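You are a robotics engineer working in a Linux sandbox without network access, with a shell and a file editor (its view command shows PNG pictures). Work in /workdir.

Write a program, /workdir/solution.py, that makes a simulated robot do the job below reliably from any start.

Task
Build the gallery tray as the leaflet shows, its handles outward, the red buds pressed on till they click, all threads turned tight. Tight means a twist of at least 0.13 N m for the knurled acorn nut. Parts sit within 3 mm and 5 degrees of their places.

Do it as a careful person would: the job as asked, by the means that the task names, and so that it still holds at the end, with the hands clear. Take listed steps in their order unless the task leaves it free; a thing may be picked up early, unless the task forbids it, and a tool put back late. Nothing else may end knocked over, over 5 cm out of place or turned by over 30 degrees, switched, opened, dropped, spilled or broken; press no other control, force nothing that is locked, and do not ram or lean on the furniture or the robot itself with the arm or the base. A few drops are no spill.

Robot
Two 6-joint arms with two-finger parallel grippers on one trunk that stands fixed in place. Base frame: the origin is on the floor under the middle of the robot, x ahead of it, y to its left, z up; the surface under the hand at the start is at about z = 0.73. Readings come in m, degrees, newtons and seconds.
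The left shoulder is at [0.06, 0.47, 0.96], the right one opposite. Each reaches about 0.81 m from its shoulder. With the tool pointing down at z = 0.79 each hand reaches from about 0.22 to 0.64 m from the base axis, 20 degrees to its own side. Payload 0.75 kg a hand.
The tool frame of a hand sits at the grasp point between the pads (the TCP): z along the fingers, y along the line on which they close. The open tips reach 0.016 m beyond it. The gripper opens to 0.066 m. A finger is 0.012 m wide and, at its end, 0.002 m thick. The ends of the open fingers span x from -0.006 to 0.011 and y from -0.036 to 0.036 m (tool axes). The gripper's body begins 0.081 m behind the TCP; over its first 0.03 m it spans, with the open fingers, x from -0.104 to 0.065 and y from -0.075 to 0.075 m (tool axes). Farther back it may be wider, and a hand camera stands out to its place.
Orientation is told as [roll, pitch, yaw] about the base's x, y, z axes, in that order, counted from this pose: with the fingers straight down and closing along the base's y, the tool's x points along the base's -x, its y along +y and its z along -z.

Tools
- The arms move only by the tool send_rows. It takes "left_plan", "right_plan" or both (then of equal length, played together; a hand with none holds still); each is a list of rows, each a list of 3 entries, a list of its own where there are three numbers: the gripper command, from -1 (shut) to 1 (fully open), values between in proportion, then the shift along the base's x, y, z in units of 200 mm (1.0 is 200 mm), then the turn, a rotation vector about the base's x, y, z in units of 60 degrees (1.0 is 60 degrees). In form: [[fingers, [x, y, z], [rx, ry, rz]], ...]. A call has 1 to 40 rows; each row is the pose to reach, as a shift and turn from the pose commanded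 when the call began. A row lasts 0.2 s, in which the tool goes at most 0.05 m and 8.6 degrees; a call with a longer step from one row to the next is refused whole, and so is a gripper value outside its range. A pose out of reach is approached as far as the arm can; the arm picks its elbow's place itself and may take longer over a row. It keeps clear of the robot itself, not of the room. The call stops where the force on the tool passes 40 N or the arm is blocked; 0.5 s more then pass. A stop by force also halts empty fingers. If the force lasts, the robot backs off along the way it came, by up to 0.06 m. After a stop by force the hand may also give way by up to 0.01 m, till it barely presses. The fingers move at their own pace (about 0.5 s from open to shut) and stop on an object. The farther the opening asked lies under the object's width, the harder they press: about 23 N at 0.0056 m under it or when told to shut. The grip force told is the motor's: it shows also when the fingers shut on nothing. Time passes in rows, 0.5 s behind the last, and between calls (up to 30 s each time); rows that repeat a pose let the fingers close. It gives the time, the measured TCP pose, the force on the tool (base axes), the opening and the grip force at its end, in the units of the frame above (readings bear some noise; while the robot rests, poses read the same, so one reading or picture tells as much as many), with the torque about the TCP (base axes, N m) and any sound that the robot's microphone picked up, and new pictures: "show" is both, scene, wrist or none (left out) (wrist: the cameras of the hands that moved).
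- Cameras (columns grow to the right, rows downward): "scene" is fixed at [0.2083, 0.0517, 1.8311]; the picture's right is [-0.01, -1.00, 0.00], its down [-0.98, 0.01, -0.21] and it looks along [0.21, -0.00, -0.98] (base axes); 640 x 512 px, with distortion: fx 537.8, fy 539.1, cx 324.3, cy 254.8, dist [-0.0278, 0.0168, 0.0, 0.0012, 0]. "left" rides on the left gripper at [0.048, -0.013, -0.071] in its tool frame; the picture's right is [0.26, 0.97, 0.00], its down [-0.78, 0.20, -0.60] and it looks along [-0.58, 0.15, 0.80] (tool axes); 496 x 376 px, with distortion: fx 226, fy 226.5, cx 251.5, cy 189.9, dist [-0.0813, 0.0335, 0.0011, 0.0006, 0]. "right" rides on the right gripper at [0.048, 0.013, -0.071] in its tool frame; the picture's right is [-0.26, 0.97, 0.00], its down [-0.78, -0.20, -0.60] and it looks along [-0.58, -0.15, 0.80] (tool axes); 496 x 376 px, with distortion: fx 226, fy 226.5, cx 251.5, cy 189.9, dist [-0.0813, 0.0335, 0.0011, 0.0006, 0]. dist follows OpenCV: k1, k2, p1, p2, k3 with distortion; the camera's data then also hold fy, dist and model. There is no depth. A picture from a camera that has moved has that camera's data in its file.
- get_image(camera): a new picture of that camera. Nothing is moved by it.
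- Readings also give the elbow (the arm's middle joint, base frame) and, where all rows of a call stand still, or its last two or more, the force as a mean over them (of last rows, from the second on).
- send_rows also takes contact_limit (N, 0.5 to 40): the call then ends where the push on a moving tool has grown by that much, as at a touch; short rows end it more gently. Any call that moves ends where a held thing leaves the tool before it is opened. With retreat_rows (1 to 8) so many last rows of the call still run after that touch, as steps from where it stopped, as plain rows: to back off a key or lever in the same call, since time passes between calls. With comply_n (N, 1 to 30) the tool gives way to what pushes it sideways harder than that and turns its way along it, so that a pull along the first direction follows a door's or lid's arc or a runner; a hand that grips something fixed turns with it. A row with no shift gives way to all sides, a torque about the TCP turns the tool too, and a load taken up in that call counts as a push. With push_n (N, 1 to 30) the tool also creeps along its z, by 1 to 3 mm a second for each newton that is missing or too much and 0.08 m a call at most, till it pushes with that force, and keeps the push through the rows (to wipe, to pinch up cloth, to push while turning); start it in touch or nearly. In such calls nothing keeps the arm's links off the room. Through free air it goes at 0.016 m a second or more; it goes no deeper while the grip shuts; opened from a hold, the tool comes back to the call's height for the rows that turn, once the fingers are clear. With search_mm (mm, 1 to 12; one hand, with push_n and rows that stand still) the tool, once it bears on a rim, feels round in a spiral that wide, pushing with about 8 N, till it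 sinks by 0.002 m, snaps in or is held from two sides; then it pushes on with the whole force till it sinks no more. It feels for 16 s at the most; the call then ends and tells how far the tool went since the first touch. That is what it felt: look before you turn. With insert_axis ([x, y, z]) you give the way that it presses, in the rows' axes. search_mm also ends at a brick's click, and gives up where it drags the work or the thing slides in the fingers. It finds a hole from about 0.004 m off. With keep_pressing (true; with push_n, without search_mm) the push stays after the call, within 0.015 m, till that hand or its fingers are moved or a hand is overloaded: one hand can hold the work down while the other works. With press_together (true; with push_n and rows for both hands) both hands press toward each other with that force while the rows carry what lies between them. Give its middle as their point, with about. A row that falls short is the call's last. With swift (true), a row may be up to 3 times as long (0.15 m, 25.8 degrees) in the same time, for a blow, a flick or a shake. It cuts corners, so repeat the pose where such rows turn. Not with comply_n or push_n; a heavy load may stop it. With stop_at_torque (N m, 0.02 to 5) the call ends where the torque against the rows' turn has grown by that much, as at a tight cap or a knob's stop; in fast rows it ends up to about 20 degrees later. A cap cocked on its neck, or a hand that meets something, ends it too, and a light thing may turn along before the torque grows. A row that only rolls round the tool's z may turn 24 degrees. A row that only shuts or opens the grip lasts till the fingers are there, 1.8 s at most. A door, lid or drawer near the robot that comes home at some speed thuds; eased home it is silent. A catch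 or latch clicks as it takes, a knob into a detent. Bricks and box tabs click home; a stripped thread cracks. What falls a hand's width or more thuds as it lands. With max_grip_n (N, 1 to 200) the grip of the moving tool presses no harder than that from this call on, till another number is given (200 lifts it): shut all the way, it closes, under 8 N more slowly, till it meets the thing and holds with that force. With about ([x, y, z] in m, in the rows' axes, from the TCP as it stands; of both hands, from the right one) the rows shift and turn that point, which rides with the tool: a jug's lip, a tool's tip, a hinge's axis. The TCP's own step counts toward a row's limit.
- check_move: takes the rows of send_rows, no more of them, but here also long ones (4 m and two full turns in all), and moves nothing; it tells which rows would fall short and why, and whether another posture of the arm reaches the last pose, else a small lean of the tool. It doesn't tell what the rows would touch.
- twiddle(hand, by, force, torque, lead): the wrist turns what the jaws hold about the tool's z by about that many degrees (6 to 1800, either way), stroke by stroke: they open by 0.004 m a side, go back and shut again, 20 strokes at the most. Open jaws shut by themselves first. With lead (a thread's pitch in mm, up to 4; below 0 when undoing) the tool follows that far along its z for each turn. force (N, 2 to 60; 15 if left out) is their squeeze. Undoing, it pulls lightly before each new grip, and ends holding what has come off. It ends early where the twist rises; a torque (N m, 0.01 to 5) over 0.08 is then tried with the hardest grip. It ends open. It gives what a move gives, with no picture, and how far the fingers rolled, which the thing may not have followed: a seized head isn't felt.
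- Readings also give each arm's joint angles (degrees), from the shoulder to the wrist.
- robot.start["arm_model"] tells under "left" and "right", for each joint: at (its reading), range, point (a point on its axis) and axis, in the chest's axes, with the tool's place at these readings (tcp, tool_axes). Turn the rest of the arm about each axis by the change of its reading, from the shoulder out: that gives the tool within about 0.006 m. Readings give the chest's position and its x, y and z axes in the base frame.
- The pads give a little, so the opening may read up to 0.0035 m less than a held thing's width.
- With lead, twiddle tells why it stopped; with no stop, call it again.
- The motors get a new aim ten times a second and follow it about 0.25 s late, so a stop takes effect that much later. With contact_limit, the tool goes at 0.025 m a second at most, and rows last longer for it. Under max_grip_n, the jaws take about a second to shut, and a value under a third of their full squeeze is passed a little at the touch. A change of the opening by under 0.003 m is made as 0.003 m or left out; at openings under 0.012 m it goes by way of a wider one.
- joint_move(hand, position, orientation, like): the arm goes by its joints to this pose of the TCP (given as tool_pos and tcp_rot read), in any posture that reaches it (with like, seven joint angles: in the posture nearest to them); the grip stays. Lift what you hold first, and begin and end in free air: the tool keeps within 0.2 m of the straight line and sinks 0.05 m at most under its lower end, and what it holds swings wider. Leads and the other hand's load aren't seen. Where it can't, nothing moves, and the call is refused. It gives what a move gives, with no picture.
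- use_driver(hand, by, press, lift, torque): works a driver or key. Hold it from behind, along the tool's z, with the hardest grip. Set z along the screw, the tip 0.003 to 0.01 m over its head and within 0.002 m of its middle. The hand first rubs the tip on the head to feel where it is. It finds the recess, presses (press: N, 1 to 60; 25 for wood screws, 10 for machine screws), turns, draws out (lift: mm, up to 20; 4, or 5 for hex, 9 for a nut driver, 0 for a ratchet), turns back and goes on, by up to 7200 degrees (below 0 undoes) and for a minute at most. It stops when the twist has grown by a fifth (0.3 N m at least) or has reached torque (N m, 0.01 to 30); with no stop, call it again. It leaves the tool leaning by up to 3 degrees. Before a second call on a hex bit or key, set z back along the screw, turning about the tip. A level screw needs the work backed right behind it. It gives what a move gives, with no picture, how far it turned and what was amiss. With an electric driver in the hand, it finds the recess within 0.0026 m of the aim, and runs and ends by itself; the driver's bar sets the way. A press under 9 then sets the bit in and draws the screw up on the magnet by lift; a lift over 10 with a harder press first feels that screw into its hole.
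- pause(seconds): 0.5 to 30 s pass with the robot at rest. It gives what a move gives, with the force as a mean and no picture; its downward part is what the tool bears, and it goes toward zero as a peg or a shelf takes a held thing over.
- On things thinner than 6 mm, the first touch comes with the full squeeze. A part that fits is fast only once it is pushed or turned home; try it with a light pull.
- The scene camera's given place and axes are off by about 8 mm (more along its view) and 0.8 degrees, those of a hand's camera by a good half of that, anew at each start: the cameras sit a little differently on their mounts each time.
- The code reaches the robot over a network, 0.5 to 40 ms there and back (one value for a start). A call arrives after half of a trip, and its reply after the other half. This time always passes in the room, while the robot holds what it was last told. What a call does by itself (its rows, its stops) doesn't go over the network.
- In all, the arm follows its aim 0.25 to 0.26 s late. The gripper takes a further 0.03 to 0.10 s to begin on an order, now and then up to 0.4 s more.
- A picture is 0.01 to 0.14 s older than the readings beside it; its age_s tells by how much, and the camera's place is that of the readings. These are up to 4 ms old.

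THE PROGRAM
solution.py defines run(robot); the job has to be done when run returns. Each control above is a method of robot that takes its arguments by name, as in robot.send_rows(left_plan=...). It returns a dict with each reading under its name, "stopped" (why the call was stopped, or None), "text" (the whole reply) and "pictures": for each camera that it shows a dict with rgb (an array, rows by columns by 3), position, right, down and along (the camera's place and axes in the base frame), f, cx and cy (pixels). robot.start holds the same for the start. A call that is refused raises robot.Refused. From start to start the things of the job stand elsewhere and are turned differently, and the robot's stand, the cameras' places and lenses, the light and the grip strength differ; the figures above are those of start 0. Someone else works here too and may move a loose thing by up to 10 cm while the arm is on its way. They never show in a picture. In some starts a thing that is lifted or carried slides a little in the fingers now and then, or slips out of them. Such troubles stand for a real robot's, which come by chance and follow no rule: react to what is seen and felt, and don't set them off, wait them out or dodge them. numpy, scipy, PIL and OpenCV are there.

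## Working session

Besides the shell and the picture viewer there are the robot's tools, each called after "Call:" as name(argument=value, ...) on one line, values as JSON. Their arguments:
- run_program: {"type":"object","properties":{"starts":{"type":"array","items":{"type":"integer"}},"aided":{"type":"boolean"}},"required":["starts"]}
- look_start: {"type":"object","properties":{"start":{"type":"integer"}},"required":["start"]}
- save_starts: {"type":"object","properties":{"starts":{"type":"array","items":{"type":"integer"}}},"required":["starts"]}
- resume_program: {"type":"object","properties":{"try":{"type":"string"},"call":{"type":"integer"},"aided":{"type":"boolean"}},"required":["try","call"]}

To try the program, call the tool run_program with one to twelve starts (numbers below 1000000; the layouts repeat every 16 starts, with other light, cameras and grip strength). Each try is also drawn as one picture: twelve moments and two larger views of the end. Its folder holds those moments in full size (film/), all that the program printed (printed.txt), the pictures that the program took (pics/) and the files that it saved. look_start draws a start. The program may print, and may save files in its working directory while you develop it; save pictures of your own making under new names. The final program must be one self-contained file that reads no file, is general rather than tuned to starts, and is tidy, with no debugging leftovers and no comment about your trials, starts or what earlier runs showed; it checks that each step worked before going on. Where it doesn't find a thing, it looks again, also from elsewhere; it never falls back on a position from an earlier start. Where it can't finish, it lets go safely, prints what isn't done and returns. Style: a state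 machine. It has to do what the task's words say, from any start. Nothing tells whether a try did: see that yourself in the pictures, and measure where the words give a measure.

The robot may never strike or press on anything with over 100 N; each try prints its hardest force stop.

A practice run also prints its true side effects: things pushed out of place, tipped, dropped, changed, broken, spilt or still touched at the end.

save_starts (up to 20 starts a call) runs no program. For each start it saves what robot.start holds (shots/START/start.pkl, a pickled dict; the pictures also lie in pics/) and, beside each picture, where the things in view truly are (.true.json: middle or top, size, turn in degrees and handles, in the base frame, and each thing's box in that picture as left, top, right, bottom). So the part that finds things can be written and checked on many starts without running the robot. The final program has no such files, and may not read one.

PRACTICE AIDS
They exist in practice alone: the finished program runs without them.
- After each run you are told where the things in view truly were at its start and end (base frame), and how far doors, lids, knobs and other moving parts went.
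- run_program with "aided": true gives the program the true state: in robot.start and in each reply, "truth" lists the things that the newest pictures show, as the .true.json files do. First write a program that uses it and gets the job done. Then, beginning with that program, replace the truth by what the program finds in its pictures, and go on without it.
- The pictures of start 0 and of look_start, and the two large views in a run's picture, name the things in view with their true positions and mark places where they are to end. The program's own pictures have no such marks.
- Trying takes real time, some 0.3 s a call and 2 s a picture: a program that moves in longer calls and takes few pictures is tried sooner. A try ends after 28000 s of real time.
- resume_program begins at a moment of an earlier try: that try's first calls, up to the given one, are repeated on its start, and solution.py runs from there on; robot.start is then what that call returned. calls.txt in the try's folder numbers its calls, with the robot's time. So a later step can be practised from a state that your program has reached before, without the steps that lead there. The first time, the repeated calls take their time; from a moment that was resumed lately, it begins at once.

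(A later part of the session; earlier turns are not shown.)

```bash
cd /workdir && cat src/a_geom.py src/b_models.py src/c_view.py
```

```text
import base64
import zlib
from collections import Counter, namedtuple
from contextlib import contextmanager

import cv2
import numpy as np
from scipy.spatial.transform import Rotation

MM = 1e-3
DEG = np.pi / 180
UP = np.array([0., 0., 1.])


# ---------------------------------------------------------------- geometry

def unit(v):
    return v / np.maximum(np.linalg.norm(v, axis=-1, keepdims=True), 1e-12)


def norm(v):
    return float(np.linalg.norm(v))


def turn(vector):
    """Rotation matrix of a rotation vector."""
    return cv2.Rodrigues(np.asarray(vector, float))[0]


def turn_of(R):
    """Rotation vector of a rotation matrix."""
    return Rotation.from_matrix(R).as_rotvec()


def rot_y(a):
    c, s = np.cos(a), np.sin(a)
    return np.array([[c, 0, s], [0, 1, 0], [-s, 0, c]])


def rot_z(a):
    c, s = np.cos(a), np.sin(a)
    return np.array([[c, -s, 0], [s, c, 0], [0, 0, 1]])


def skew(v):
    return np.array([[0, -v[2], v[1]], [v[2], 0, -v[0]], [-v[1], v[0], 0]])


def swing(a, b):
    """The smallest rotation that takes direction a to direction b."""
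    axis = np.cross(a, b)
    if norm(axis) < 1e-9:
        axis = np.cross(a, [.6, .48, .64]) * 1e-9
    return turn(unit(axis) * np.arctan2(norm(axis), a @ b))


def heading(v):
    return np.arctan2(v[1], v[0])


def level(angle):
    """The level direction with this heading."""
    return np.array([np.cos(angle), np.sin(angle), 0.])


def tilt_of(R):
    return np.arccos(np.clip(R[2, 2], -1, 1))


# ---------------------------------------------------------------- the parts' shapes

(OTHER, FINGER, MAT, FRAME_TOP, FRAME_SIDE, STUD, FLOOR, RIM, RAIL_TOP, RAIL_SIDE, HANDLE_TOP, HANDLE_SIDE, LOOP,
 BALUSTER_SIDE, BALUSTER_END, ROSETTE_FACE, ROSETTE_SIDE, NUT_SIDE, NUT_BASE, NUT_DOME, BUD_SIDE, BUD_BASE,
 HOLE) = range(23)


class Surface:
    """A skin of quads over rows of points (mm), with a picture class for each band between two rows."""

    def __init__(self, rows, classes, spacing=3.):
        rows = np.array(rows, float) * MM
        bands, around = rows.shape[0] - 1, rows.shape[1]
        ahead = np.roll(rows, -1, 1)
        self.quads = np.stack([rows[:-1], ahead[:-1], ahead[1:], rows[1:]], 2).reshape(-1, 4, 3)
        self.normals = unit(np.cross(self.quads[:, 2] - self.quads[:, 0], self.quads[:, 3] - self.quads[:, 1]))
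        self.offsets = (self.normals * self.quads.mean(1)).sum(1)
        self.classes = np.repeat(np.broadcast_to(classes, bands), around)
        self.centre = (rows.min((0, 1)) + rows.max((0, 1))) / 2
        self.radius = np.linalg.norm(rows - self.centre, axis=2).max()
        face = np.arange(bands * around).reshape(bands, around)
        rim = np.pad(face, ((1, 1), (0, 0)), constant_values=-1)
        sides = np.c_[np.r_[rim[:-1].ravel(), face.ravel()], np.r_[rim[1:].ravel(), np.roll(face, 1, 1).ravel()]]
        starts = np.r_[rows.reshape(-1, 3), rows[:-1].reshape(-1, 3)]
        spans = np.r_[ahead.reshape(-1, 3), rows[1:].reshape(-1, 3)] - starts
        pieces = np.ceil(np.linalg.norm(spans, axis=1) / (spacing * MM) - 1e-6).astype(int)
        edge = np.repeat(np.arange(len(spans)), pieces)
        rank = np.arange(len(edge)) - np.repeat(np.cumsum(pieces) - pieces, pieces)
        self.spans = spans[edge] / pieces[edge, None]
        self.points = starts[edge] + self.spans * (rank[:, None] + .5)
        self.sides = sides[edge]

    def outline(self, eye):
        """Which edge pieces are a silhouette or a border between classes from this eye."""
        shown = np.r_[np.where(self.normals @ eye > self.offsets + 1e-7, self.classes, -1), -1][self.sides]
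        return shown[:, 0] != shown[:, 1]

    def cast(self, eye, rays):
        """The rays that meet the surface, with the distance and the class of each."""
        to = self.centre - eye
        reach = to @ to - self.radius ** 2
        near = np.flatnonzero(rays @ to > np.sqrt(reach)) if reach > 0 else np.arange(len(rays))
        height = self.offsets - self.normals @ eye
        front = np.flatnonzero(height < -1e-7)
        if not len(near) or not len(front):
            return near[:0], np.zeros(0), near[:0]
        corners = self.quads[front] - eye
        walls = np.cross(corners, np.roll(corners, -1, 1)).astype('f4')
        picked = rays[near].astype('f4')
        inside = picked @ walls[:, 0].T <= 1e-12
        for k in (1, 2, 3):
            inside &= picked @ walls[:, k].T <= 1e-12
        ray, face = np.nonzero(inside)
        ray, face = near[ray], front[face]
        distance = height[face] / np.minimum((rays[ray] * self.normals[face]).sum(1), -1e-9)
        order = np.argsort(-distance)
        return ray[order], distance[order], self.classes[face[order]]


def lathe(profile, classes, at=(0, 0), around=24):
    """A solid of revolution from (radius, height) pairs that run from below, round the outside, to the top."""
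    angles = np.arange(around) * 2 * np.pi / around
    grow = 1 + (1 - np.cos(np.pi / around)) * 2 / 3
    return Surface([np.c_[at[0] + grow * r * np.cos(angles), at[1] + grow * r * np.sin(angles), np.full(around, z)]
                    for r, z in profile], classes)


def hole(radius, height, at=(0, 0), down=False):
    return lathe([(0, height - .05), (radius, height - .05)] if down else [(radius, height + .05), (0, height + .05)],
                 HOLE, at, 12)


def slab(profile, classes, spacing=3.):
    """The like of a lathe for rounded oblongs: (half length, half width, corner radius, height)."""
    quarter = np.repeat(np.arange(4), 5)
    angles = (quarter + np.tile(np.linspace(0, 1, 5), 4)) * np.pi / 2
    sx, sy = np.array([1, -1, -1, 1])[quarter], np.array([1, 1, -1, -1])[quarter]
    return Surface([np.c_[sx * (a - r) + r * np.cos(angles), sy * (b - r) + r * np.sin(angles), np.full(20, z)]
                    for a, b, r, z in profile], classes, spacing)


def band(outer, inner, low, high, side, top):
    return slab([(*outer, low), (*outer, high), (*inner, high), (*inner, low)], [side, top, side])


def tube(path, radii):
    path = np.array(path, float)
    along = unit(np.gradient(path, axis=0))
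    across = unit(np.cross(along[0], along[len(path) // 2]))
    angles = np.arange(10)[:, None] * np.pi / 5
    return Surface([p + r * (np.cos(angles) * across + np.sin(angles) * np.cross(t, across))
                    for p, t, r in zip(path, along, radii)], LOOP)


def finger(side):
    rows = [[(x, side * y, z) for x, y in ((far, pad), (near, pad), (near, back), (far, back))][::-side]
            for z, far, near, pad, back in ((-25, -15.7, 17, 4.1, 19.9), (16.2, -.72, 9.1, 0, 2.05), (16.2, 4, 4, 1, 1))]
    return Surface([r[::-1] for r in rows], FINGER, 2.)


CORNER_STUDS = [(112, 45), (-112, 45), (-112, -45), (112, -45)]
MIDDLE_STUDS = [(0, 72), (0, -72)]
STUDS = CORNER_STUDS + MIDDLE_STUDS
HALF_LOOP = [(2.2, 26.9, 6.6), (16.3, 25.7, 15.4), (26.9, 19.2, 23.1), (32.1, 11.3, 26.1)]
HALF_BALUSTER = [(0, 0), (8.58, 0), (8.58, 2.5), (5.67, 5.2), (7.64, 10)]
SHAPES = {
    'mat': [slab([(435.4, 160.3, .1, 0), (0, 0, 0, 0)], MAT, 6.)],
    'frame': [band((120.2, 80.2, 12.3), (103.8, 63.8, 5.8), 14.5, 22, FRAME_SIDE, FRAME_TOP)]
    + [lathe([(2.7, 22), (2.7, 66.2), (2.93, 66.5), (2.93, 76.8), (2, 78), (0, 78)], STUD, at, 12)
       for at in CORNER_STUDS]
    + [lathe([(2.6, 22), (2.6, 74.4), (1.5, 75.6), (0, 75.6)], STUD, at, 12) for at in MIDDLE_STUDS]
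    + [lathe([(4.7, 0), (8.2, 3), (9.4, 6), (8.2, 9), (5.7, 14.5)], FRAME_SIDE, (x, y), 12)
       for x in (109, -109) for y in (69, -69)],
    'plate': [slab([(132.6, 92.5, 4.9, 0), (132.6, 92.5, 4.9, 14), (130.5, 90.4, 2.8, 14), (130.5, 90.4, 2.8, 2.5),
                    (0, 0, 0, 2.5)], [RIM, RIM, RIM, FLOOR])] + [hole(3.5, 2.5, at) for at in STUDS],
    'rail': [band((124.85, 79.1, 10.5), (104.4, 64.5, 5), 0, 8, RAIL_SIDE, RAIL_TOP)]
    + [hole(3.4, 8, at) for at in STUDS],
    'handle': [slab([(9.6, 55.1, 8, 0), (9.6, 55.1, 8, 8), (0, 0, 0, 8)], [HANDLE_SIDE, HANDLE_TOP]),
               hole(3.5, 8, (0, 45)), hole(3.5, 8, (0, -45)),
               tube(HALF_LOOP + [(34.6, 0, 27.5)] + [(x, -y, z) for x, y, z in HALF_LOOP[::-1]],
                    [2.9, 3.4, 3.5, 3.9, 4.5, 3.9, 3.5, 3.4, 2.9])],
    'baluster': [lathe(HALF_BALUSTER + [(7.9, 15)] + [(r, 30 - z) for r, z in HALF_BALUSTER[::-1]],
                       [BALUSTER_END] + [BALUSTER_SIDE] * 8 + [BALUSTER_END]), hole(3.9, 30), hole(3.9, 0, down=True)],
    'rosette': [lathe([(0, 0), (11.8, 0), (11.8, 8), (0, 8)], [ROSETTE_FACE, ROSETTE_SIDE, ROSETTE_FACE]),
                hole(3.9, 8), hole(3.9, 0, down=True)],
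    'nut': [lathe([(0, 0), (9.1, 0), (9.1, 14.2), (7, 14.2), (5.6, 19.5), (3.6, 22.5), (0, 24.1)],
                  [NUT_BASE, NUT_SIDE] + [NUT_DOME] * 4), hole(4, 0, down=True)],
    'bud': [lathe([(0, 0), (7.4, 0), (7.9, 4), (7.6, 9), (6.1, 14), (2.9, 18), (0, 20.2)], [BUD_BASE] + [BUD_SIDE] * 5),
            hole(3.6, 0, down=True)],
    'finger+': [finger(1)],
    'finger-': [finger(-1)],
}
CLASSES = {kind: sorted({int(c) for s in shape for c in s.classes} - {HOLE}) for kind, shape in SHAPES.items()}
CLOUDS = {kind: np.concatenate([s.points for s in shape]) for kind, shape in SHAPES.items()}
COUNT = {'frame': 1, 'plate': 1, 'rail': 1, 'handle': 2, 'baluster': 6, 'nut': 4, 'rosette': 2, 'bud': 2}
RADIUS = {'baluster': 8.5 * MM, 'nut': 9.1 * MM, 'rosette': 12 * MM, 'bud': 7.9 * MM}
HEIGHT = {'baluster': 30 * MM, 'nut': 24 * MM, 'rosette': 8 * MM, 'bud': 20 * MM}
RESTING_TILTS = {'baluster': (90,), 'nut': (90, 122), 'rosette': (22, 43, 90), 'bud': (90, 110)}
FEET = {kind: np.array([(x * a, y * b, 0) for a in (1, -1) for b in (1, -1)]) * MM for kind, x, y in (
    ('frame', 111, 71), ('plate', 25, 25), ('handle', 9, 12), ('baluster', 4, 4), ('nut', 4, 4), ('rosette', 4, 4),
    ('bud', 4, 4))}
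TABLE_TOP = .73
MAT_TOP = .74
BOARD = np.array([438, 164]) * MM


def cast(models, eye, rays):
    """For each ray the distance, class and index of the nearest of the models (kind, R, p) that it meets."""
    distance, classes, which = np.full(len(rays), 9.), np.zeros(len(rays), int), np.full(len(rays), -1)
    for index, (kind, R, p) in enumerate(models):
        own_eye, own_rays = (eye - p) @ R, rays @ R
        for surface in SHAPES[kind]:
            ray, far, met = surface.cast(own_eye, own_rays)
            nearer = far < distance[ray]
            ray = ray[nearer]
            distance[ray], classes[ray], which[ray] = far[nearer], met[nearer], index
    return distance, classes, which


# ---------------------------------------------------------------- pictures

class Segmenter:
    """A small U-net that scores every second pixel of a hand camera's picture for each class."""

    WIDTHS = (24, 40, 56, 72)
    DOWN_BLOCKS = (1, 1, 1, 3)
    UP_BLOCKS = (1, 2, 2)

    def __init__(self):
        widths, sizes = self.WIDTHS, [(4, 3, self.WIDTHS[0])]
        for stage, width in enumerate(widths):
            sizes += [(2, widths[stage - 1], width)] * (stage > 0) + [(3, width, width)] * self.DOWN_BLOCKS[stage]
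        for stage in (2, 1, 0):
            sizes += [(1, widths[stage + 1], widths[stage])]
            sizes += [(3, widths[stage], widths[stage])] * self.UP_BLOCKS[stage]
        sizes += [(1, widths[0], 32), (1, 32, HOLE + 1)]
        data, at, self.layers = zlib.decompress(base64.b85decode(''.join(WEIGHTS.split()))), 0, []
        for size, inputs, outputs in sizes:
            scale, bias = np.frombuffer(data, '<f4', 2 * outputs, at).reshape(2, -1)
            steps = np.frombuffer(data, 'i1', size * size * inputs * outputs, at + 8 * outputs)
            at += 8 * outputs + len(steps)
            self.layers.append((size, steps.reshape(-1, outputs) * scale, bias))

    def __call__(self, rgb):
        layers = iter(self.layers)

        def convolve(x, rectify=True):
            size, weights, bias = next(layers)
            stride = 2 - size % 2
            margin = (size - stride) // 2
            x = np.pad(np.maximum(x, 0) if rectify else x, ((margin, margin), (margin, margin), (0, 0)))
            windows = np.lib.stride_tricks.sliding_window_view(x, (size, size), (0, 1))[::stride, ::stride]
            rows = windows.transpose(0, 1, 3, 4, 2).reshape(-1, len(weights))
            return (rows @ weights + bias).reshape(*windows.shape[:2], -1)

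        height, width = rgb.shape[:2]
        x = convolve(np.pad(rgb, ((0, -height % 16), (0, -width % 16), (0, 0)), 'edge').astype('f4') / 64 - 1.7, False)
        skips = []
        for stage, blocks in enumerate(self.DOWN_BLOCKS):
            if stage:
                x = convolve(x)
            for _ in range(blocks):
                x = x + convolve(x)
            skips.append(x)
        for stage in (2, 1, 0):
            x = convolve(x).repeat(2, 0).repeat(2, 1) + skips[stage]
            for _ in range(self.UP_BLOCKS[stage]):
                x = x + convolve(x)
        return convolve(convolve(x))[:height // 2, :width // 2]


class Outline:
    """Points on the visible outline of a model, with the class inside each and the picture's normal outward."""

    def __init__(self, points, normals, classes, beyond, weights):
        self.points, self.normals, self.classes, self.beyond, self.weights = points, normals, classes, beyond, weights


class View:
    """One picture of a hand camera as class maps of half its size. R and eye are the camera's believed pose."""

    def __init__(self, hand, picture, scores):
        self.hand, self.joints, self.opening = hand, hand.joints.copy(), hand.opening
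        self.focal = np.array([picture['f'], picture.get('fy', picture['f'])])
        self.centre = np.array([picture['cx'], picture['cy']])
        self.lens = np.array(picture.get('dist', np.zeros(5)), float)
        self.size = np.array(picture['rgb'].shape[1::-1])
        scores = np.ascontiguousarray(scores.transpose(2, 0, 1))
        self.labels, top = scores.argmax(0), scores.max(0)
        second = np.where(scores == top, -99, scores).max(0)
        self.margins = (scores - np.where(scores == top, second, top)).reshape(-1, scores.shape[2])
        self.chances = np.exp(np.maximum(scores - top, -30))
        self.chances /= self.chances.sum(0)
        self.R, self.eye = np.eye(3), np.zeros(3)

    def project(self, points):
        seen = (points - self.eye) @ self.R
        x, y = np.moveaxis(seen[..., :2] / np.maximum(seen[..., 2:], 1e-3), -1, 0)
        r2 = np.minimum(x * x + y * y, 4)
        k1, k2, p1, p2, _ = self.lens
        gain = 1 + r2 * (k1 + r2 * k2)
        return self.centre + self.focal * np.stack([x * gain + 2 * p1 * x * y + p2 * (r2 + 2 * x * x),
                                                    y * gain + 2 * p2 * x * y + p1 * (r2 + 2 * y * y)], -1)

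    def rays(self, pixels):
        matrix = np.array([[self.focal[0], 0, self.centre[0]], [0, self.focal[1], self.centre[1]], [0, 0, 1]])
        flat = cv2.undistortPointsIter(np.asarray(pixels, float).reshape(-1, 1, 2), matrix, self.lens, None, None,
                                       (cv2.TERM_CRITERIA_COUNT, 10, 0)).reshape(-1, 2)
        return unit(np.c_[flat, np.ones(len(flat))]) @ self.R.T

    def shows(self, points, border=3):
        pixels, ahead = self.project(points), (points - self.eye) @ self.R[:, 2]
        inside = ((pixels > border) & (pixels < self.size - 1 - border)).all(-1)
        return inside & (ahead > np.maximum(.02, .5 * np.linalg.norm(points - self.eye, axis=-1)))

    def label_at(self, pixels):
        cells = np.clip((pixels + .5) / 2, 0, self.size // 2 - 1).astype(int)
        return self.labels[cells[..., 1], cells[..., 0]]

    def outline(self, model, others, reach):
        """The part of a model's outline that is in the picture, within reach (m) and hidden by nothing."""
        kind, R, p = model
        edges = [s.outline((self.eye - p) @ R) for s in SHAPES[kind]]
        own = np.concatenate([s.points[e] for s, e in zip(SHAPES[kind], edges)])
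        spans = np.concatenate([s.spans[e] for s, e in zip(SHAPES[kind], edges)])
        points = own @ R.T + p
        distance = np.linalg.norm(points - self.eye, axis=1)
        keep = self.shows(points) & (distance < reach)
        if kind.startswith('finger'):
            keep &= own[:, 2] > -12 * MM
        if keep.sum() < 6:
            return None
        own, points, distance = own[keep], points[keep], distance[keep]
        pixels = self.project(points)
        along = (self.project(points + spans[keep] @ R.T / 100) - pixels) * 100
        normals = unit(along[:, ::-1] * [1, -1])
        sides = np.stack([pixels - .5 * normals, pixels + .5 * normals], 1)
        far, classes, which = (a.reshape(-1, 2) for a in cast([model] + others, self.eye, self.rays(sides)))
        flip = (which[:, 1] == 0) & ((which[:, 0] != 0) | (classes[:, 0] == HOLE) | (far[:, 1] < far[:, 0] - 4 * MM))
        normals[flip], classes[flip], which[flip] = -normals[flip], classes[flip, ::-1], which[flip, ::-1]
        keep = (which[:, 0] == 0) & (classes[:, 0] != classes[:, 1]) & (far.min(1) > distance - 4 * MM)
        if not kind.startswith('finger'):
            keep &= (self.label_at(pixels + 2 * normals) != FINGER) | (which[:, 1] == 0) | (classes[:, 1] == FINGER)
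            keep &= self.label_at(pixels - 2 * normals) != FINGER
        if kind == 'mat':
            keep &= (self.label_at(pixels + 2 * normals) <= MAT) & (self.label_at(pixels - 2 * normals) <= MAT)
        weights = np.minimum(np.linalg.norm(along, axis=1) / 3, 1.5)
        if weights[keep].sum() < 5:
            return None
        return Outline(own[keep], normals[keep], classes[keep, 0], classes[keep, 1], weights[keep])

    def borders(self, pixels, outline, reach):
        """How far along each normal, within reach (pixels), the inner class ends; nan where it doesn't."""
        steps = np.arange(-np.ceil(reach.max()), np.ceil(reach.max()) + 1)
        probes = pixels[:, None] + steps[:, None] * outline.normals[:, None]
        cells = np.clip((probes - .5) / 2, 0, self.size // 2 - 1).astype('f4')
        cells[..., 1] += outline.classes[:, None] * len(self.labels)
        margin = cv2.remap(self.margins, cells, None, cv2.INTER_LINEAR)
        ends = (margin[:, :-1] > 0) & (margin[:, 1:] <= 0)
        offsets = steps[:-1] + margin[:, :-1] / np.maximum(margin[:, :-1] - margin[:, 1:], 1e-6)
        offsets = np.where(ends & (abs(offsets) < reach[:, None]), offsets, np.inf)
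        offsets = offsets[np.arange(len(pixels)), abs(offsets).argmin(1)]
        past = pixels + (np.nan_to_num(offsets, posinf=0) + 1.5)[:, None] * outline.normals
        beyond = self.label_at(past)
        covered = (beyond == FINGER) & (outline.beyond != FINGER) & (outline.classes != FINGER)
        covered |= (outline.classes == MAT) & (beyond != OTHER)
        return np.where(np.isfinite(offsets) & ~covered, offsets, np.nan)


class Fit:
    """A model moved, within its doubt (6 x 6), till its outline lies on the borders of the picture's classes.

    share is how much of the outline then agrees, present how much of it shows the model's classes at all,
    strain how far the move goes against the doubt; information and pull describe the measurement.
    """

    def __init__(self, view, model, doubt, others, reach=.5):
        kind, self.R, self.p = model
        self.shift, self.size, self.share, self.present, self.strain = np.zeros(6), 0., 0., 0., 0.
        self.taken = False
        prior = np.diag([0.] * 6 + [1 / .2 ** 2] + [1 / .12 ** 2] * 2)
        prior[:6, :6] = np.linalg.inv(doubt)
        outline, moved = None, np.inf
        for stage in range(8):
            if moved > 1:
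                outline, moved = view.outline((kind, self.R, self.p), others, reach), 0
            if outline is None:
                self.size = 0.
                return
            points = outline.points @ self.R.T + self.p
            pixels = view.project(points)
            slope = ((view.project(points + 1e-5 * np.eye(3)[:, None]) - pixels) * outline.normals).sum(-1).T / 1e-5
            J = np.c_[slope, np.cross(points - self.p, slope), np.ones(len(points)), outline.normals]
            spread = np.sqrt(((J[:, :6] @ doubt) * J[:, :6]).sum(1))
            search = np.maximum(np.minimum(3 * spread + 2, 60) * .55 ** stage, 2.5)
            offsets = view.borders(pixels, outline, search)
            found, offsets, step = np.isfinite(offsets), np.nan_to_num(offsets), np.zeros(9)
            for _ in range(4):
                miss = offsets - J @ step
                weights = found * outline.weights / (.16 * search) ** 2 / (1 + (miss / (.3 * search)) ** 2) / 2
                H, b = J.T @ (J * weights[:, None]), J.T @ (weights * offsets)
                step = np.linalg.solve(H + prior, b - prior[:, :6] @ self.shift)
            b += H[:, :6] @ self.shift
            self.shift += step[:6]
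            self.p, self.R = model[2] + self.shift[:3], turn(self.shift[3:]) @ model[1]
            change = abs(J[:, :6] @ step[:6]).max()
            moved += change
            if search.max() <= 2.5 and change < .5:
                break
        self.size = outline.weights.sum()
        self.share = outline.weights @ (found & (abs(offsets - J @ step) < 1.3)) / self.size
        inner = view.label_at(pixels - 1.5 * outline.normals)
        self.present = outline.weights @ np.isin(inner, CLASSES[kind] + [HOLE]) / self.size
        self.strain = self.shift @ prior[:6, :6] @ self.shift
        blur = H[:6, 6:] @ np.linalg.inv((H + prior)[6:, 6:])
        H, b = H[:6, :6] - blur @ H[6:, :6], b[:6] - blur @ b[6:]
        floor = np.linalg.inv(np.eye(6) + H @ np.diag([(.08 * MM) ** 2] * 3 + [(.04 * DEG) ** 2] * 3))
        self.information, self.pull = floor @ H, floor @ b
```

```bash
cd /workdir && cat src/d_world.py
```

```text
# ---------------------------------------------------------------- what is where

def doubt(sideways, upward, tilt, yaw):
    """A pose's covariance in the base's axes from spreads in mm and degrees."""
    return np.diag(np.array([sideways * MM, sideways * MM, upward * MM, tilt * DEG, tilt * DEG, yaw * DEG]) ** 2)


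def carried(jacobian, lever):
    """The Jacobian of a pose that rides on another at this lever."""
    return np.r_[jacobian[:3] - skew(lever) @ jacobian[3:], jacobian[3:]]


def doubt_about(axes, lever, shifts, turns):
    """The covariance of a pose that may shift (mm) along these axes and turn (degrees) about a point at -lever."""
    J = carried(np.kron(np.eye(2), axes), lever) * np.r_[np.array(shifts) * MM, np.array(turns) * DEG]
    return J @ J.T


class Thing:
    """A rigid thing whose pose is held relative to its parent: the base (None), a hand or the frame."""

    def __init__(self, world, kind, R, p, covariance, parent=None):
        self.world, self.kind, self.slots = world, kind, world.take_slots(6)
        self.lost, self.failures = False, 0
        self.put(R, p, covariance, parent)

    def put(self, R, p, covariance, parent=None):
        base_R, base_p = parent.pose() if parent else (np.eye(3), np.zeros(3))
        self.parent, self.own_R, self.own_p = parent, base_R.T @ R, (p - base_p) @ base_R
        self.world.covariance[self.slots] = self.world.covariance[:, self.slots] = 0
        self.loosen(covariance)

    def loosen(self, covariance):
        axes = np.kron(np.eye(2), self.parent.R if self.parent else np.eye(3))
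        self.world.covariance[np.ix_(self.slots, self.slots)] += axes.T @ covariance @ axes

    def pose(self):
        if not self.parent:
            return self.own_R, self.own_p
        R, p = self.parent.pose()
        return R @ self.own_R, p + R @ self.own_p

    @property
    def R(self):
        return self.pose()[0]

    @property
    def p(self):
        return self.pose()[1]

    @property
    def middle(self):
        R, p = self.pose()
        return p + R[:, 2] * HEIGHT.get(self.kind, 0) / 2

    def model(self):
        return (self.kind, *self.pose())

    def cloud(self):
        R, p = self.pose()
        return CLOUDS[self.kind] @ R.T + p

    def jacobian(self):
        if self.parent:
            R = self.parent.R
            J = carried(self.parent.jacobian(), R @ self.own_p)
        else:
            R, J = np.eye(3), np.zeros((6, len(self.world.covariance)))
        J[:, self.slots] += np.kron(np.eye(2), R)
        return J

    def correct(self, change):
        self.own_p, self.own_R = self.own_p + change[:3], turn(change[3:]) @ self.own_R


class World:
    """One Kalman filter over the arms' errors, the cameras' mounts and the poses of all things."""

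    def __init__(self):
        self.covariance, self.corrected = np.zeros((300, 300)), np.zeros(300)
        self.free_slots = list(range(300))
        self.hands, self.things, self.mat, self.last_seen = [], [], None, {}

    def take_slots(self, count):
        taken, self.free_slots = self.free_slots[:count], self.free_slots[count:]
        return taken

    def add(self, kind, R, p, covariance):
        self.things.append(Thing(self, kind, R, p, covariance))
        return self.things[-1]

    def forget(self, thing):
        if thing.kind in RADIUS or thing.kind == 'handle':
            if thing in self.things:
                self.things.remove(thing)
                self.free_slots += thing.slots
        thing.lost, self.last_seen[thing.kind] = True, thing.p
        if thing.parent in self.hands:
            thing.put(*thing.pose(), doubt(0, 0, 0, 0))

    def known(self, *kinds):
        return [t for t in self.things if (t.kind in kinds or not kinds) and not t.lost
                and not (t.parent and t.parent.lost)]

    def loose(self, *kinds):
        return [t for t in self.known(*kinds) if not t.parent]

    def inside_mat(self, p):
        """How far points lie within the mat's edges."""
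        return (BOARD - abs((p - self.mat.p) @ self.mat.R)[..., :2]).min(-1)

    def floor_at(self, p, margin=0.):
        """The height of the plate, the mat or the table under points; plate and mat count as wider by margin."""
        floor = np.where(self.inside_mat(p) > -margin, MAT_TOP, TABLE_TOP)
        for plate in self.known('plate'):
            if plate.parent not in self.hands:
                own = (p - plate.p) @ plate.R
                height = plate.p[2] + own[..., :2] @ plate.R[2, :2] + 2.2 * MM
                floor = np.where((abs(own[..., :2]) < np.array([.132, .092]) + margin).all(-1), height, floor)
        return floor

    def rest(self, thing):
        """If the thing stands with all its foot on the mat or on the table, it is level and at that height."""
        R, p = thing.pose()
        inside = self.inside_mat(FEET[thing.kind] @ R.T + p)
        floor = MAT_TOP if inside.min() > 0 else TABLE_TOP if inside.max() < -2 * MM else np.inf
        if abs(p[2] - floor) < 3 * MM and tilt_of(R) < (12 if thing.kind in RADIUS else 3) * DEG:
            information = np.diag([(.3 * MM) ** -2] + [((.6 if thing.kind in RADIUS else .1) * DEG) ** -2] * 2)
            self.measure(thing.jacobian()[2:5], information, information @ [floor - p[2], *np.cross(R[:, 2], UP)[:2]])

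    def measure(self, J, information, pull):
        cross = self.covariance @ J.T
        gain = cross @ np.linalg.inv(np.eye(len(J)) + information @ J @ cross)
        self.covariance -= gain @ information @ cross.T
        self.covariance = (self.covariance + self.covariance.T) / 2
        self.correct(gain @ pull)

    def correct(self, change):
        self.corrected += change
        for node in self.hands + [h.camera for h in self.hands] + self.things + [self.mat] * bool(self.mat):
            node.correct(change[node.slots])

    @contextmanager
    def looking_back(self):
        """Afterwards the hands stand again as they do now, whichever earlier views were entered."""
        now = [(hand, hand.joints, hand.opening) for hand in self.hands]
        try:
            yield
        finally:
            for hand, joints, opening in now:
                hand.stand_at(joints, opening)

    def enter(self, view):
        """Sets the view's hand as it stood when the picture was taken."""
        view.hand.stand_at(view.joints, view.opening)
        view.R, view.eye = view.hand.camera.pose()

    def models(self, view, without=None):
        things = [t for t in self.known() + view.hand.fingers if t is not without]
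        return [t.model() for t in things if t.kind not in RADIUS or view.shows(t.middle, -60)]

    def relative(self, view, thing):
        """The Jacobian and the covariance of a thing's pose as the camera sees it."""
        J = thing.jacobian() - carried(view.hand.camera.jacobian(), thing.p - view.eye)
        return J, J @ self.covariance @ J.T + doubt(.03, .03, .02, .02)

    def track(self, view, thing):
        """Measures a known thing in the view; follows it if it was nudged and forgets it if it is gone."""
        view.R, view.eye = view.hand.camera.pose()
        small, fixed = thing.kind in RADIUS, thing is self.mat or thing in view.hand.fingers
        J, spread = self.relative(view, thing)
        others, reach = self.models(view, thing), .33 if small else .5
        fit = Fit(view, thing.model(), spread, others, reach)
        if not fit.size:
            return fit
        root = thing.parent if thing.kind in ('plate', 'rail') and isinstance(thing.parent, Thing) else thing
        if (fit.share < .6 or fit.strain > 22) and not fixed and not isinstance(root.parent, Thing):
            nudge = doubt(4, 3, 12, 20) if small else doubt(4, 4, 5, 3) if root.parent else doubt(6, .5, .4, 3)
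            second = Fit(view, thing.model(), spread + nudge, others, reach)
            if second.share > max(.6, fit.share + (.12 if fit.strain < 22 else -.05)) and second.size > 8:
                root.loosen(nudge)
                fit = second
            fit.present = max(fit.present, second.present if second.share > .45 else 0)
        fit.taken = fit.share > .5 and fit.strain < 40
        if fit.taken:
            self.measure(J, fit.information, fit.pull)
        elif not fixed and not root.parent and (fit.present < .25 and fit.size > 10 if small else
                                                fit.share < .25 and fit.present < .4 and fit.size > 70):
            self.forget(root)
        return fit

    def observe(self, view):
        """Takes in all that a view shows; returns the fit of each thing in it."""
        self.enter(view)
        order = ['finger+', 'finger-', 'mat', 'plate', 'rail', 'frame', 'handle']
        things = sorted(view.hand.fingers + [self.mat] + self.known(),
                        key=lambda t: (t.parent is view.hand and t.kind in COUNT, (order + [t.kind]).index(t.kind)))
        fits = {t: self.track(view, t) for t in things
                if (t.kind not in RADIUS or view.shows(t.middle, -10)) and not (t.lost or t.parent and t.parent.lost)}
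        self.enter(view)
        for thing in self.loose(*RADIUS):
            if thing in fits and fits[thing].size and fits[thing].share < .85 and norm(thing.p - view.eye) < .26:
                self.reconsider(view, thing)
        for kind in RADIUS:
            self.spot(view, kind)
        for thing in self.loose(*FEET):
            self.rest(thing)
        return {t: fit for t, fit in fits.items() if fit.size}

    def resting_poses(self, kind, eye, ray):
        """The poses, with their doubts, in which a small part whose middle lies on this ray may rest."""
        def at_height(z):
            return eye + ray * (z - eye[2]) / ray[2]

        floors = {round(float(self.floor_at(at_height(MAT_TOP + z * MM), margin * MM)), 3)
                  for z, margin in ((8, -10), (8, 10), (32, -5))}
        spread = doubt(3, 1.5 * len(floors), 5 * len(floors), 12)
        axes = [UP] + [np.sin(tilt * DEG) * level(angle * DEG) + np.cos(tilt * DEG) * UP
                       for tilt in RESTING_TILTS[kind]
                       for angle in range(0, 180 if tilt == 90 and kind in ('baluster', 'rosette') else 360, 30)]
        for axis in axes:
            R = swing(UP, axis)
            rise = -((CLOUDS[kind] - UP * HEIGHT[kind] / 2) @ R[2]).min()
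            for floor in floors:
                yield R, at_height(floor + rise) - axis * HEIGHT[kind] / 2, spread

    def guess(self, view, kind, pixel, others, rival=None):
        """The best pose of a small part near this pixel, with its doubt; None if none fits or beats the rival."""
        ray = view.rays(pixel)[0]
        distance = (MAT_TOP + 8 * MM - view.eye[2]) / min(ray[2], -1e-3)
        if not .05 < distance < .36 or self.inside_mat(view.eye + ray * distance) < -.14:
            return None
        half = int(view.focal[0] / 2 * .017 / distance / (ray @ view.R[:, 2]) ** 1.5) + 2
        slide = half // 2
        cells = np.round((pixel - .5) / 2).astype(int) + np.stack(np.meshgrid(*[np.arange(-half - slide,
                                                                                         half + slide + 1)] * 2), -1)
        held = np.clip(cells, 0, view.size // 2 - 1)
        rays = view.rays(cells * 2 + .5).reshape(*cells.shape[:2], 3)
        chances = view.chances[:, held[..., 1], held[..., 0]]
        small = [m for m in others if m[0] in RADIUS]
        hidden = (cells != held).any(-1) | (cast(small, view.eye, rays.reshape(-1, 3))[2] >= 0).reshape(cells.shape[:2])
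        classes, own = CLASSES[kind] + [HOLE], chances[CLASSES[kind]].sum(0)
        gains = np.stack([np.where(hidden, -.3, np.log((chances[c] + .15 * own + .7 * chances[FINGER] + .03)
                                                       / (1.03 - own - .5 * chances[HOLE]))) for c in classes], -1)

        def painted(R, p, window):
            met = cast([(kind, R, p)], view.eye, window.reshape(-1, 3))[1].reshape(window.shape[:2])
            return (met[..., None] == classes).astype('f4')

        ranked = []
        for R, p, spread in self.resting_poses(kind, view.eye, ray):
            scores = cv2.matchTemplate(gains.astype('f4'), painted(R, p, rays[slide:-slide, slide:-slide]),
                                       cv2.TM_CCORR)
            row, column = np.unravel_index(scores.argmax(), scores.shape)
            before, after = rays[half + slide, half + slide], rays[half + row, half + column]
            drop = p[2] + R[2, 2] * HEIGHT[kind] / 2 - view.eye[2]
            ranked.append((scores.max(), R, p + drop * (after / after[2] - before / before[2]), spread))
        ranked.sort(key=lambda entry: -entry[0])
        best, result = (painted(*rival, rays) * gains).sum() * 1.04 if rival else 0, None
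        for _, R, p, spread in ranked[:3]:
            fit = Fit(view, (kind, R, p), spread, others)
            score = (painted(fit.R, fit.p, rays) * gains).sum() - fit.strain * 2
            if fit.share > .6 and fit.size > 9 and score > max(best, 0):
                best, result = score, (fit.R, fit.p, spread)
        return result

    def reconsider(self, view, thing):
        better = self.guess(view, thing.kind, view.project(thing.middle), self.models(view, thing), thing.pose())
        if better:
            thing.put(*better)
            self.track(view, thing)

    def spot(self, view, kind):
        """Adds the small parts of this kind that the view shows and no known thing explains."""
        mask = np.isin(view.labels, CLASSES[kind])
        mask |= (view.labels == HOLE) & (cv2.dilate(mask.astype('u1'), np.ones((7, 7))) > 0)
        for _ in range(8):
            if len(rows) < 20:
                return
            explaining = [t.model() for t in self.known('handle', *RADIUS)]
            mask[rows, columns] = cast(explaining, view.eye, view.rays(np.c_[columns, rows] * 2 + .5))[2] < 0
            depth = cv2.GaussianBlur(cv2.distanceTransform(np.pad(mask, 1).astype('u1'), cv2.DIST_L2, 3), (0, 0), 1.5)
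            if depth.max() < 1.6:
                return
            row, column = np.array(np.unravel_index(depth.argmax(), depth.shape)) - 1
            found = self.guess(view, kind, np.array([column, row]) * 2 + .5, self.models(view))
            if found and len(self.free_slots) > 30:
                middle = found[1] + found[0][:, 2] * HEIGHT[kind] / 2
                for old in self.loose(*RADIUS):
                    if norm(old.middle - middle) < 12 * MM:
                        self.forget(old)
                self.track(view, self.add(kind, *found))
            rows, columns = np.ogrid[:mask.shape[0], :mask.shape[1]]
            mask &= np.hypot(rows - row, columns - column) > 1.5 * depth.max() + 1

    def plan_view(self, views, layers, step):
        """For each (class, height) a map from above, over all views: 1 where it shows, -1 where it doesn't."""
        x, y = np.meshgrid(np.arange(.05, .9, step), np.arange(-.75, .85, step), indexing='ij')
        maps = []
        for wanted, height in layers:
            points, total, weight = np.stack([x, y, np.full(x.shape, height)], -1), 0, .15
            for view in views:
                self.enter(view)
                cells = ((view.project(points) - .5) / 2).astype('f4')
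                against = view.chances[OTHER] + (wanted != MAT) * view.chances[MAT]
                near = view.shows(points) * np.minimum(.3 / np.linalg.norm(points - view.eye, axis=-1), 1) ** 4
                pro, contra = (cv2.remap(m, cells, None, cv2.INTER_LINEAR) for m in (view.chances[wanted], against))
                total, weight = total + near * (pro - contra), weight + near * (pro + contra)
            maps.append(total / weight)
        return np.dstack(maps).astype('f4'), np.array([x[0, 0], y[0, 0]])

    def match(self, kind, views, layers, floor, step, yaws):
        """The level pose at which a large part fits the views best, and the share of it that they confirm."""
        evidence, corner = self.plan_view(views, [(c, floor + z) for c, z in layers], step)
        for thing in self.known(kind):
            for x, y in (thing.cloud()[:, :2] - corner) / step:
                cv2.circle(evidence, (int(y), int(x)), 2, (0,) * 4, -1)
        half = int(np.linalg.norm(CLOUDS[kind][:, :2], axis=1).max() / step) + 1
        x, y = np.mgrid[-half:half + 1, -half:half + 1] * step
        rays = unit(np.c_[x.ravel(), y.ravel(), np.full(x.size, -3.)])
        met = cast([(kind, np.eye(3), np.zeros(3))], 3 * UP, rays)[1].reshape(x.shape)
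        stencil = (met[..., None] == [c for c, _ in layers]).astype('f4')
        evidence, best = np.pad(evidence, ((half, half), (half, half), (0, 0))), (-1,)
        for yaw in yaws:
            turned = cv2.warpAffine(stencil, cv2.getRotationMatrix2D((half, half), yaw, 1), x.shape)
            scores = cv2.matchTemplate(evidence, turned.reshape(stencil.shape), cv2.TM_CCORR) / stencil.sum()
            if scores.max() > best[0]:
                best = scores.max(), rot_z(yaw * DEG), np.r_[
                    corner + step * np.array(np.unravel_index(scores.argmax(), scores.shape)), floor]
        return best

    def calibrate(self, views):
        """Finds the mat and the large parts in the first views and, by them, the errors of arms and cameras."""
        score, R, p = self.match('mat', views, [(MAT, 0)], MAT_TOP, 8 * MM, range(0, 180, 3))
        if score < .25:
            return False
        self.mat = Thing(self, 'mat', R, p, doubt(20, .1, .03, 2))
        start = self.covariance.copy()
        lasting = [slot for hand in self.hands for slot in hand.slots[:9] + hand.camera.slots]
        for round_ in range(6):
            if round_ >= 3:
                self.locate_missing(views)
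            self.covariance = start.copy()
            for thing in self.things:
                thing.loosen(doubt(6, 4, 2.5, 2))
            drift = np.linalg.solve(start[np.ix_(lasting, lasting)], self.corrected[lasting])
            for view in views:
                self.enter(view)
                for thing in view.hand.fingers + [self.mat] + self.known():
                    self.track(view, thing)
            self.correct(-self.covariance[:, lasting] @ drift)
        return True

    def locate_missing(self, views):
        for kind in ('plate', 'rail', 'frame', 'handle'):
            while sum(t.kind == kind and not t.lost for t in self.things) < COUNT[kind] and self.locate(kind, views):
                pass

    def locate(self, kind, views):
        """Looks in the views for a large part that isn't known; returns whether it found one."""
        layers = {'frame': [(FRAME_TOP, 22 * MM)], 'plate': [(FLOOR, 2.5 * MM)], 'rail': [(RAIL_TOP, 12 * MM)],
                  'handle': [(HANDLE_TOP, 8 * MM), (LOOP, 23 * MM)]}[kind]
        yaws = range(0, 360, 8) if kind == 'handle' else range(0, 180, 4)
        old = next((t for t in self.things if t.kind == kind and t.lost), None)
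        load = [t for t in self.things if t.kind == 'plate' and old and t.parent is old]
        if load:
            score, R, p = self.match('plate', views, [(FLOOR, 24 * MM)], MAT_TOP, 3 * MM, yaws)
            R = R if R[:, 0] @ old.R[:, 0] > 0 else rot_z(np.pi) @ R
        else:
            floors = [MAT_TOP] + [MAT_TOP + .025, MAT_TOP + .05, MAT_TOP + .075] * bool(old)
            score, R, p = max((self.match(kind, views, layers, floor, 3 * MM, yaws) for floor in floors),
                              key=lambda found: found[0])
        if score < .2:
            return False
        spread = doubt(6, 8, 5, 3) if old else doubt(4, 4, 4 if kind == 'handle' else 2.5, 3)
        thing = old or self.add(kind, R, p, spread)
        for _ in range(2):
            thing.put(R, p, spread)
            fits = []
            for view in sorted(views, key=lambda v: norm(v.eye - p)):
                self.enter(view)
                thing.lost = False
                fits += [self.track(view, t) for t in load + [thing]]
                if thing not in self.things:
                    return False
            R, p = thing.pose()
        thing.lost = False
        if sum(f.size * f.share for f in fits) < max(.5 * sum(f.size for f in fits), 40):
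            self.forget(thing)
        return not thing.lost
```

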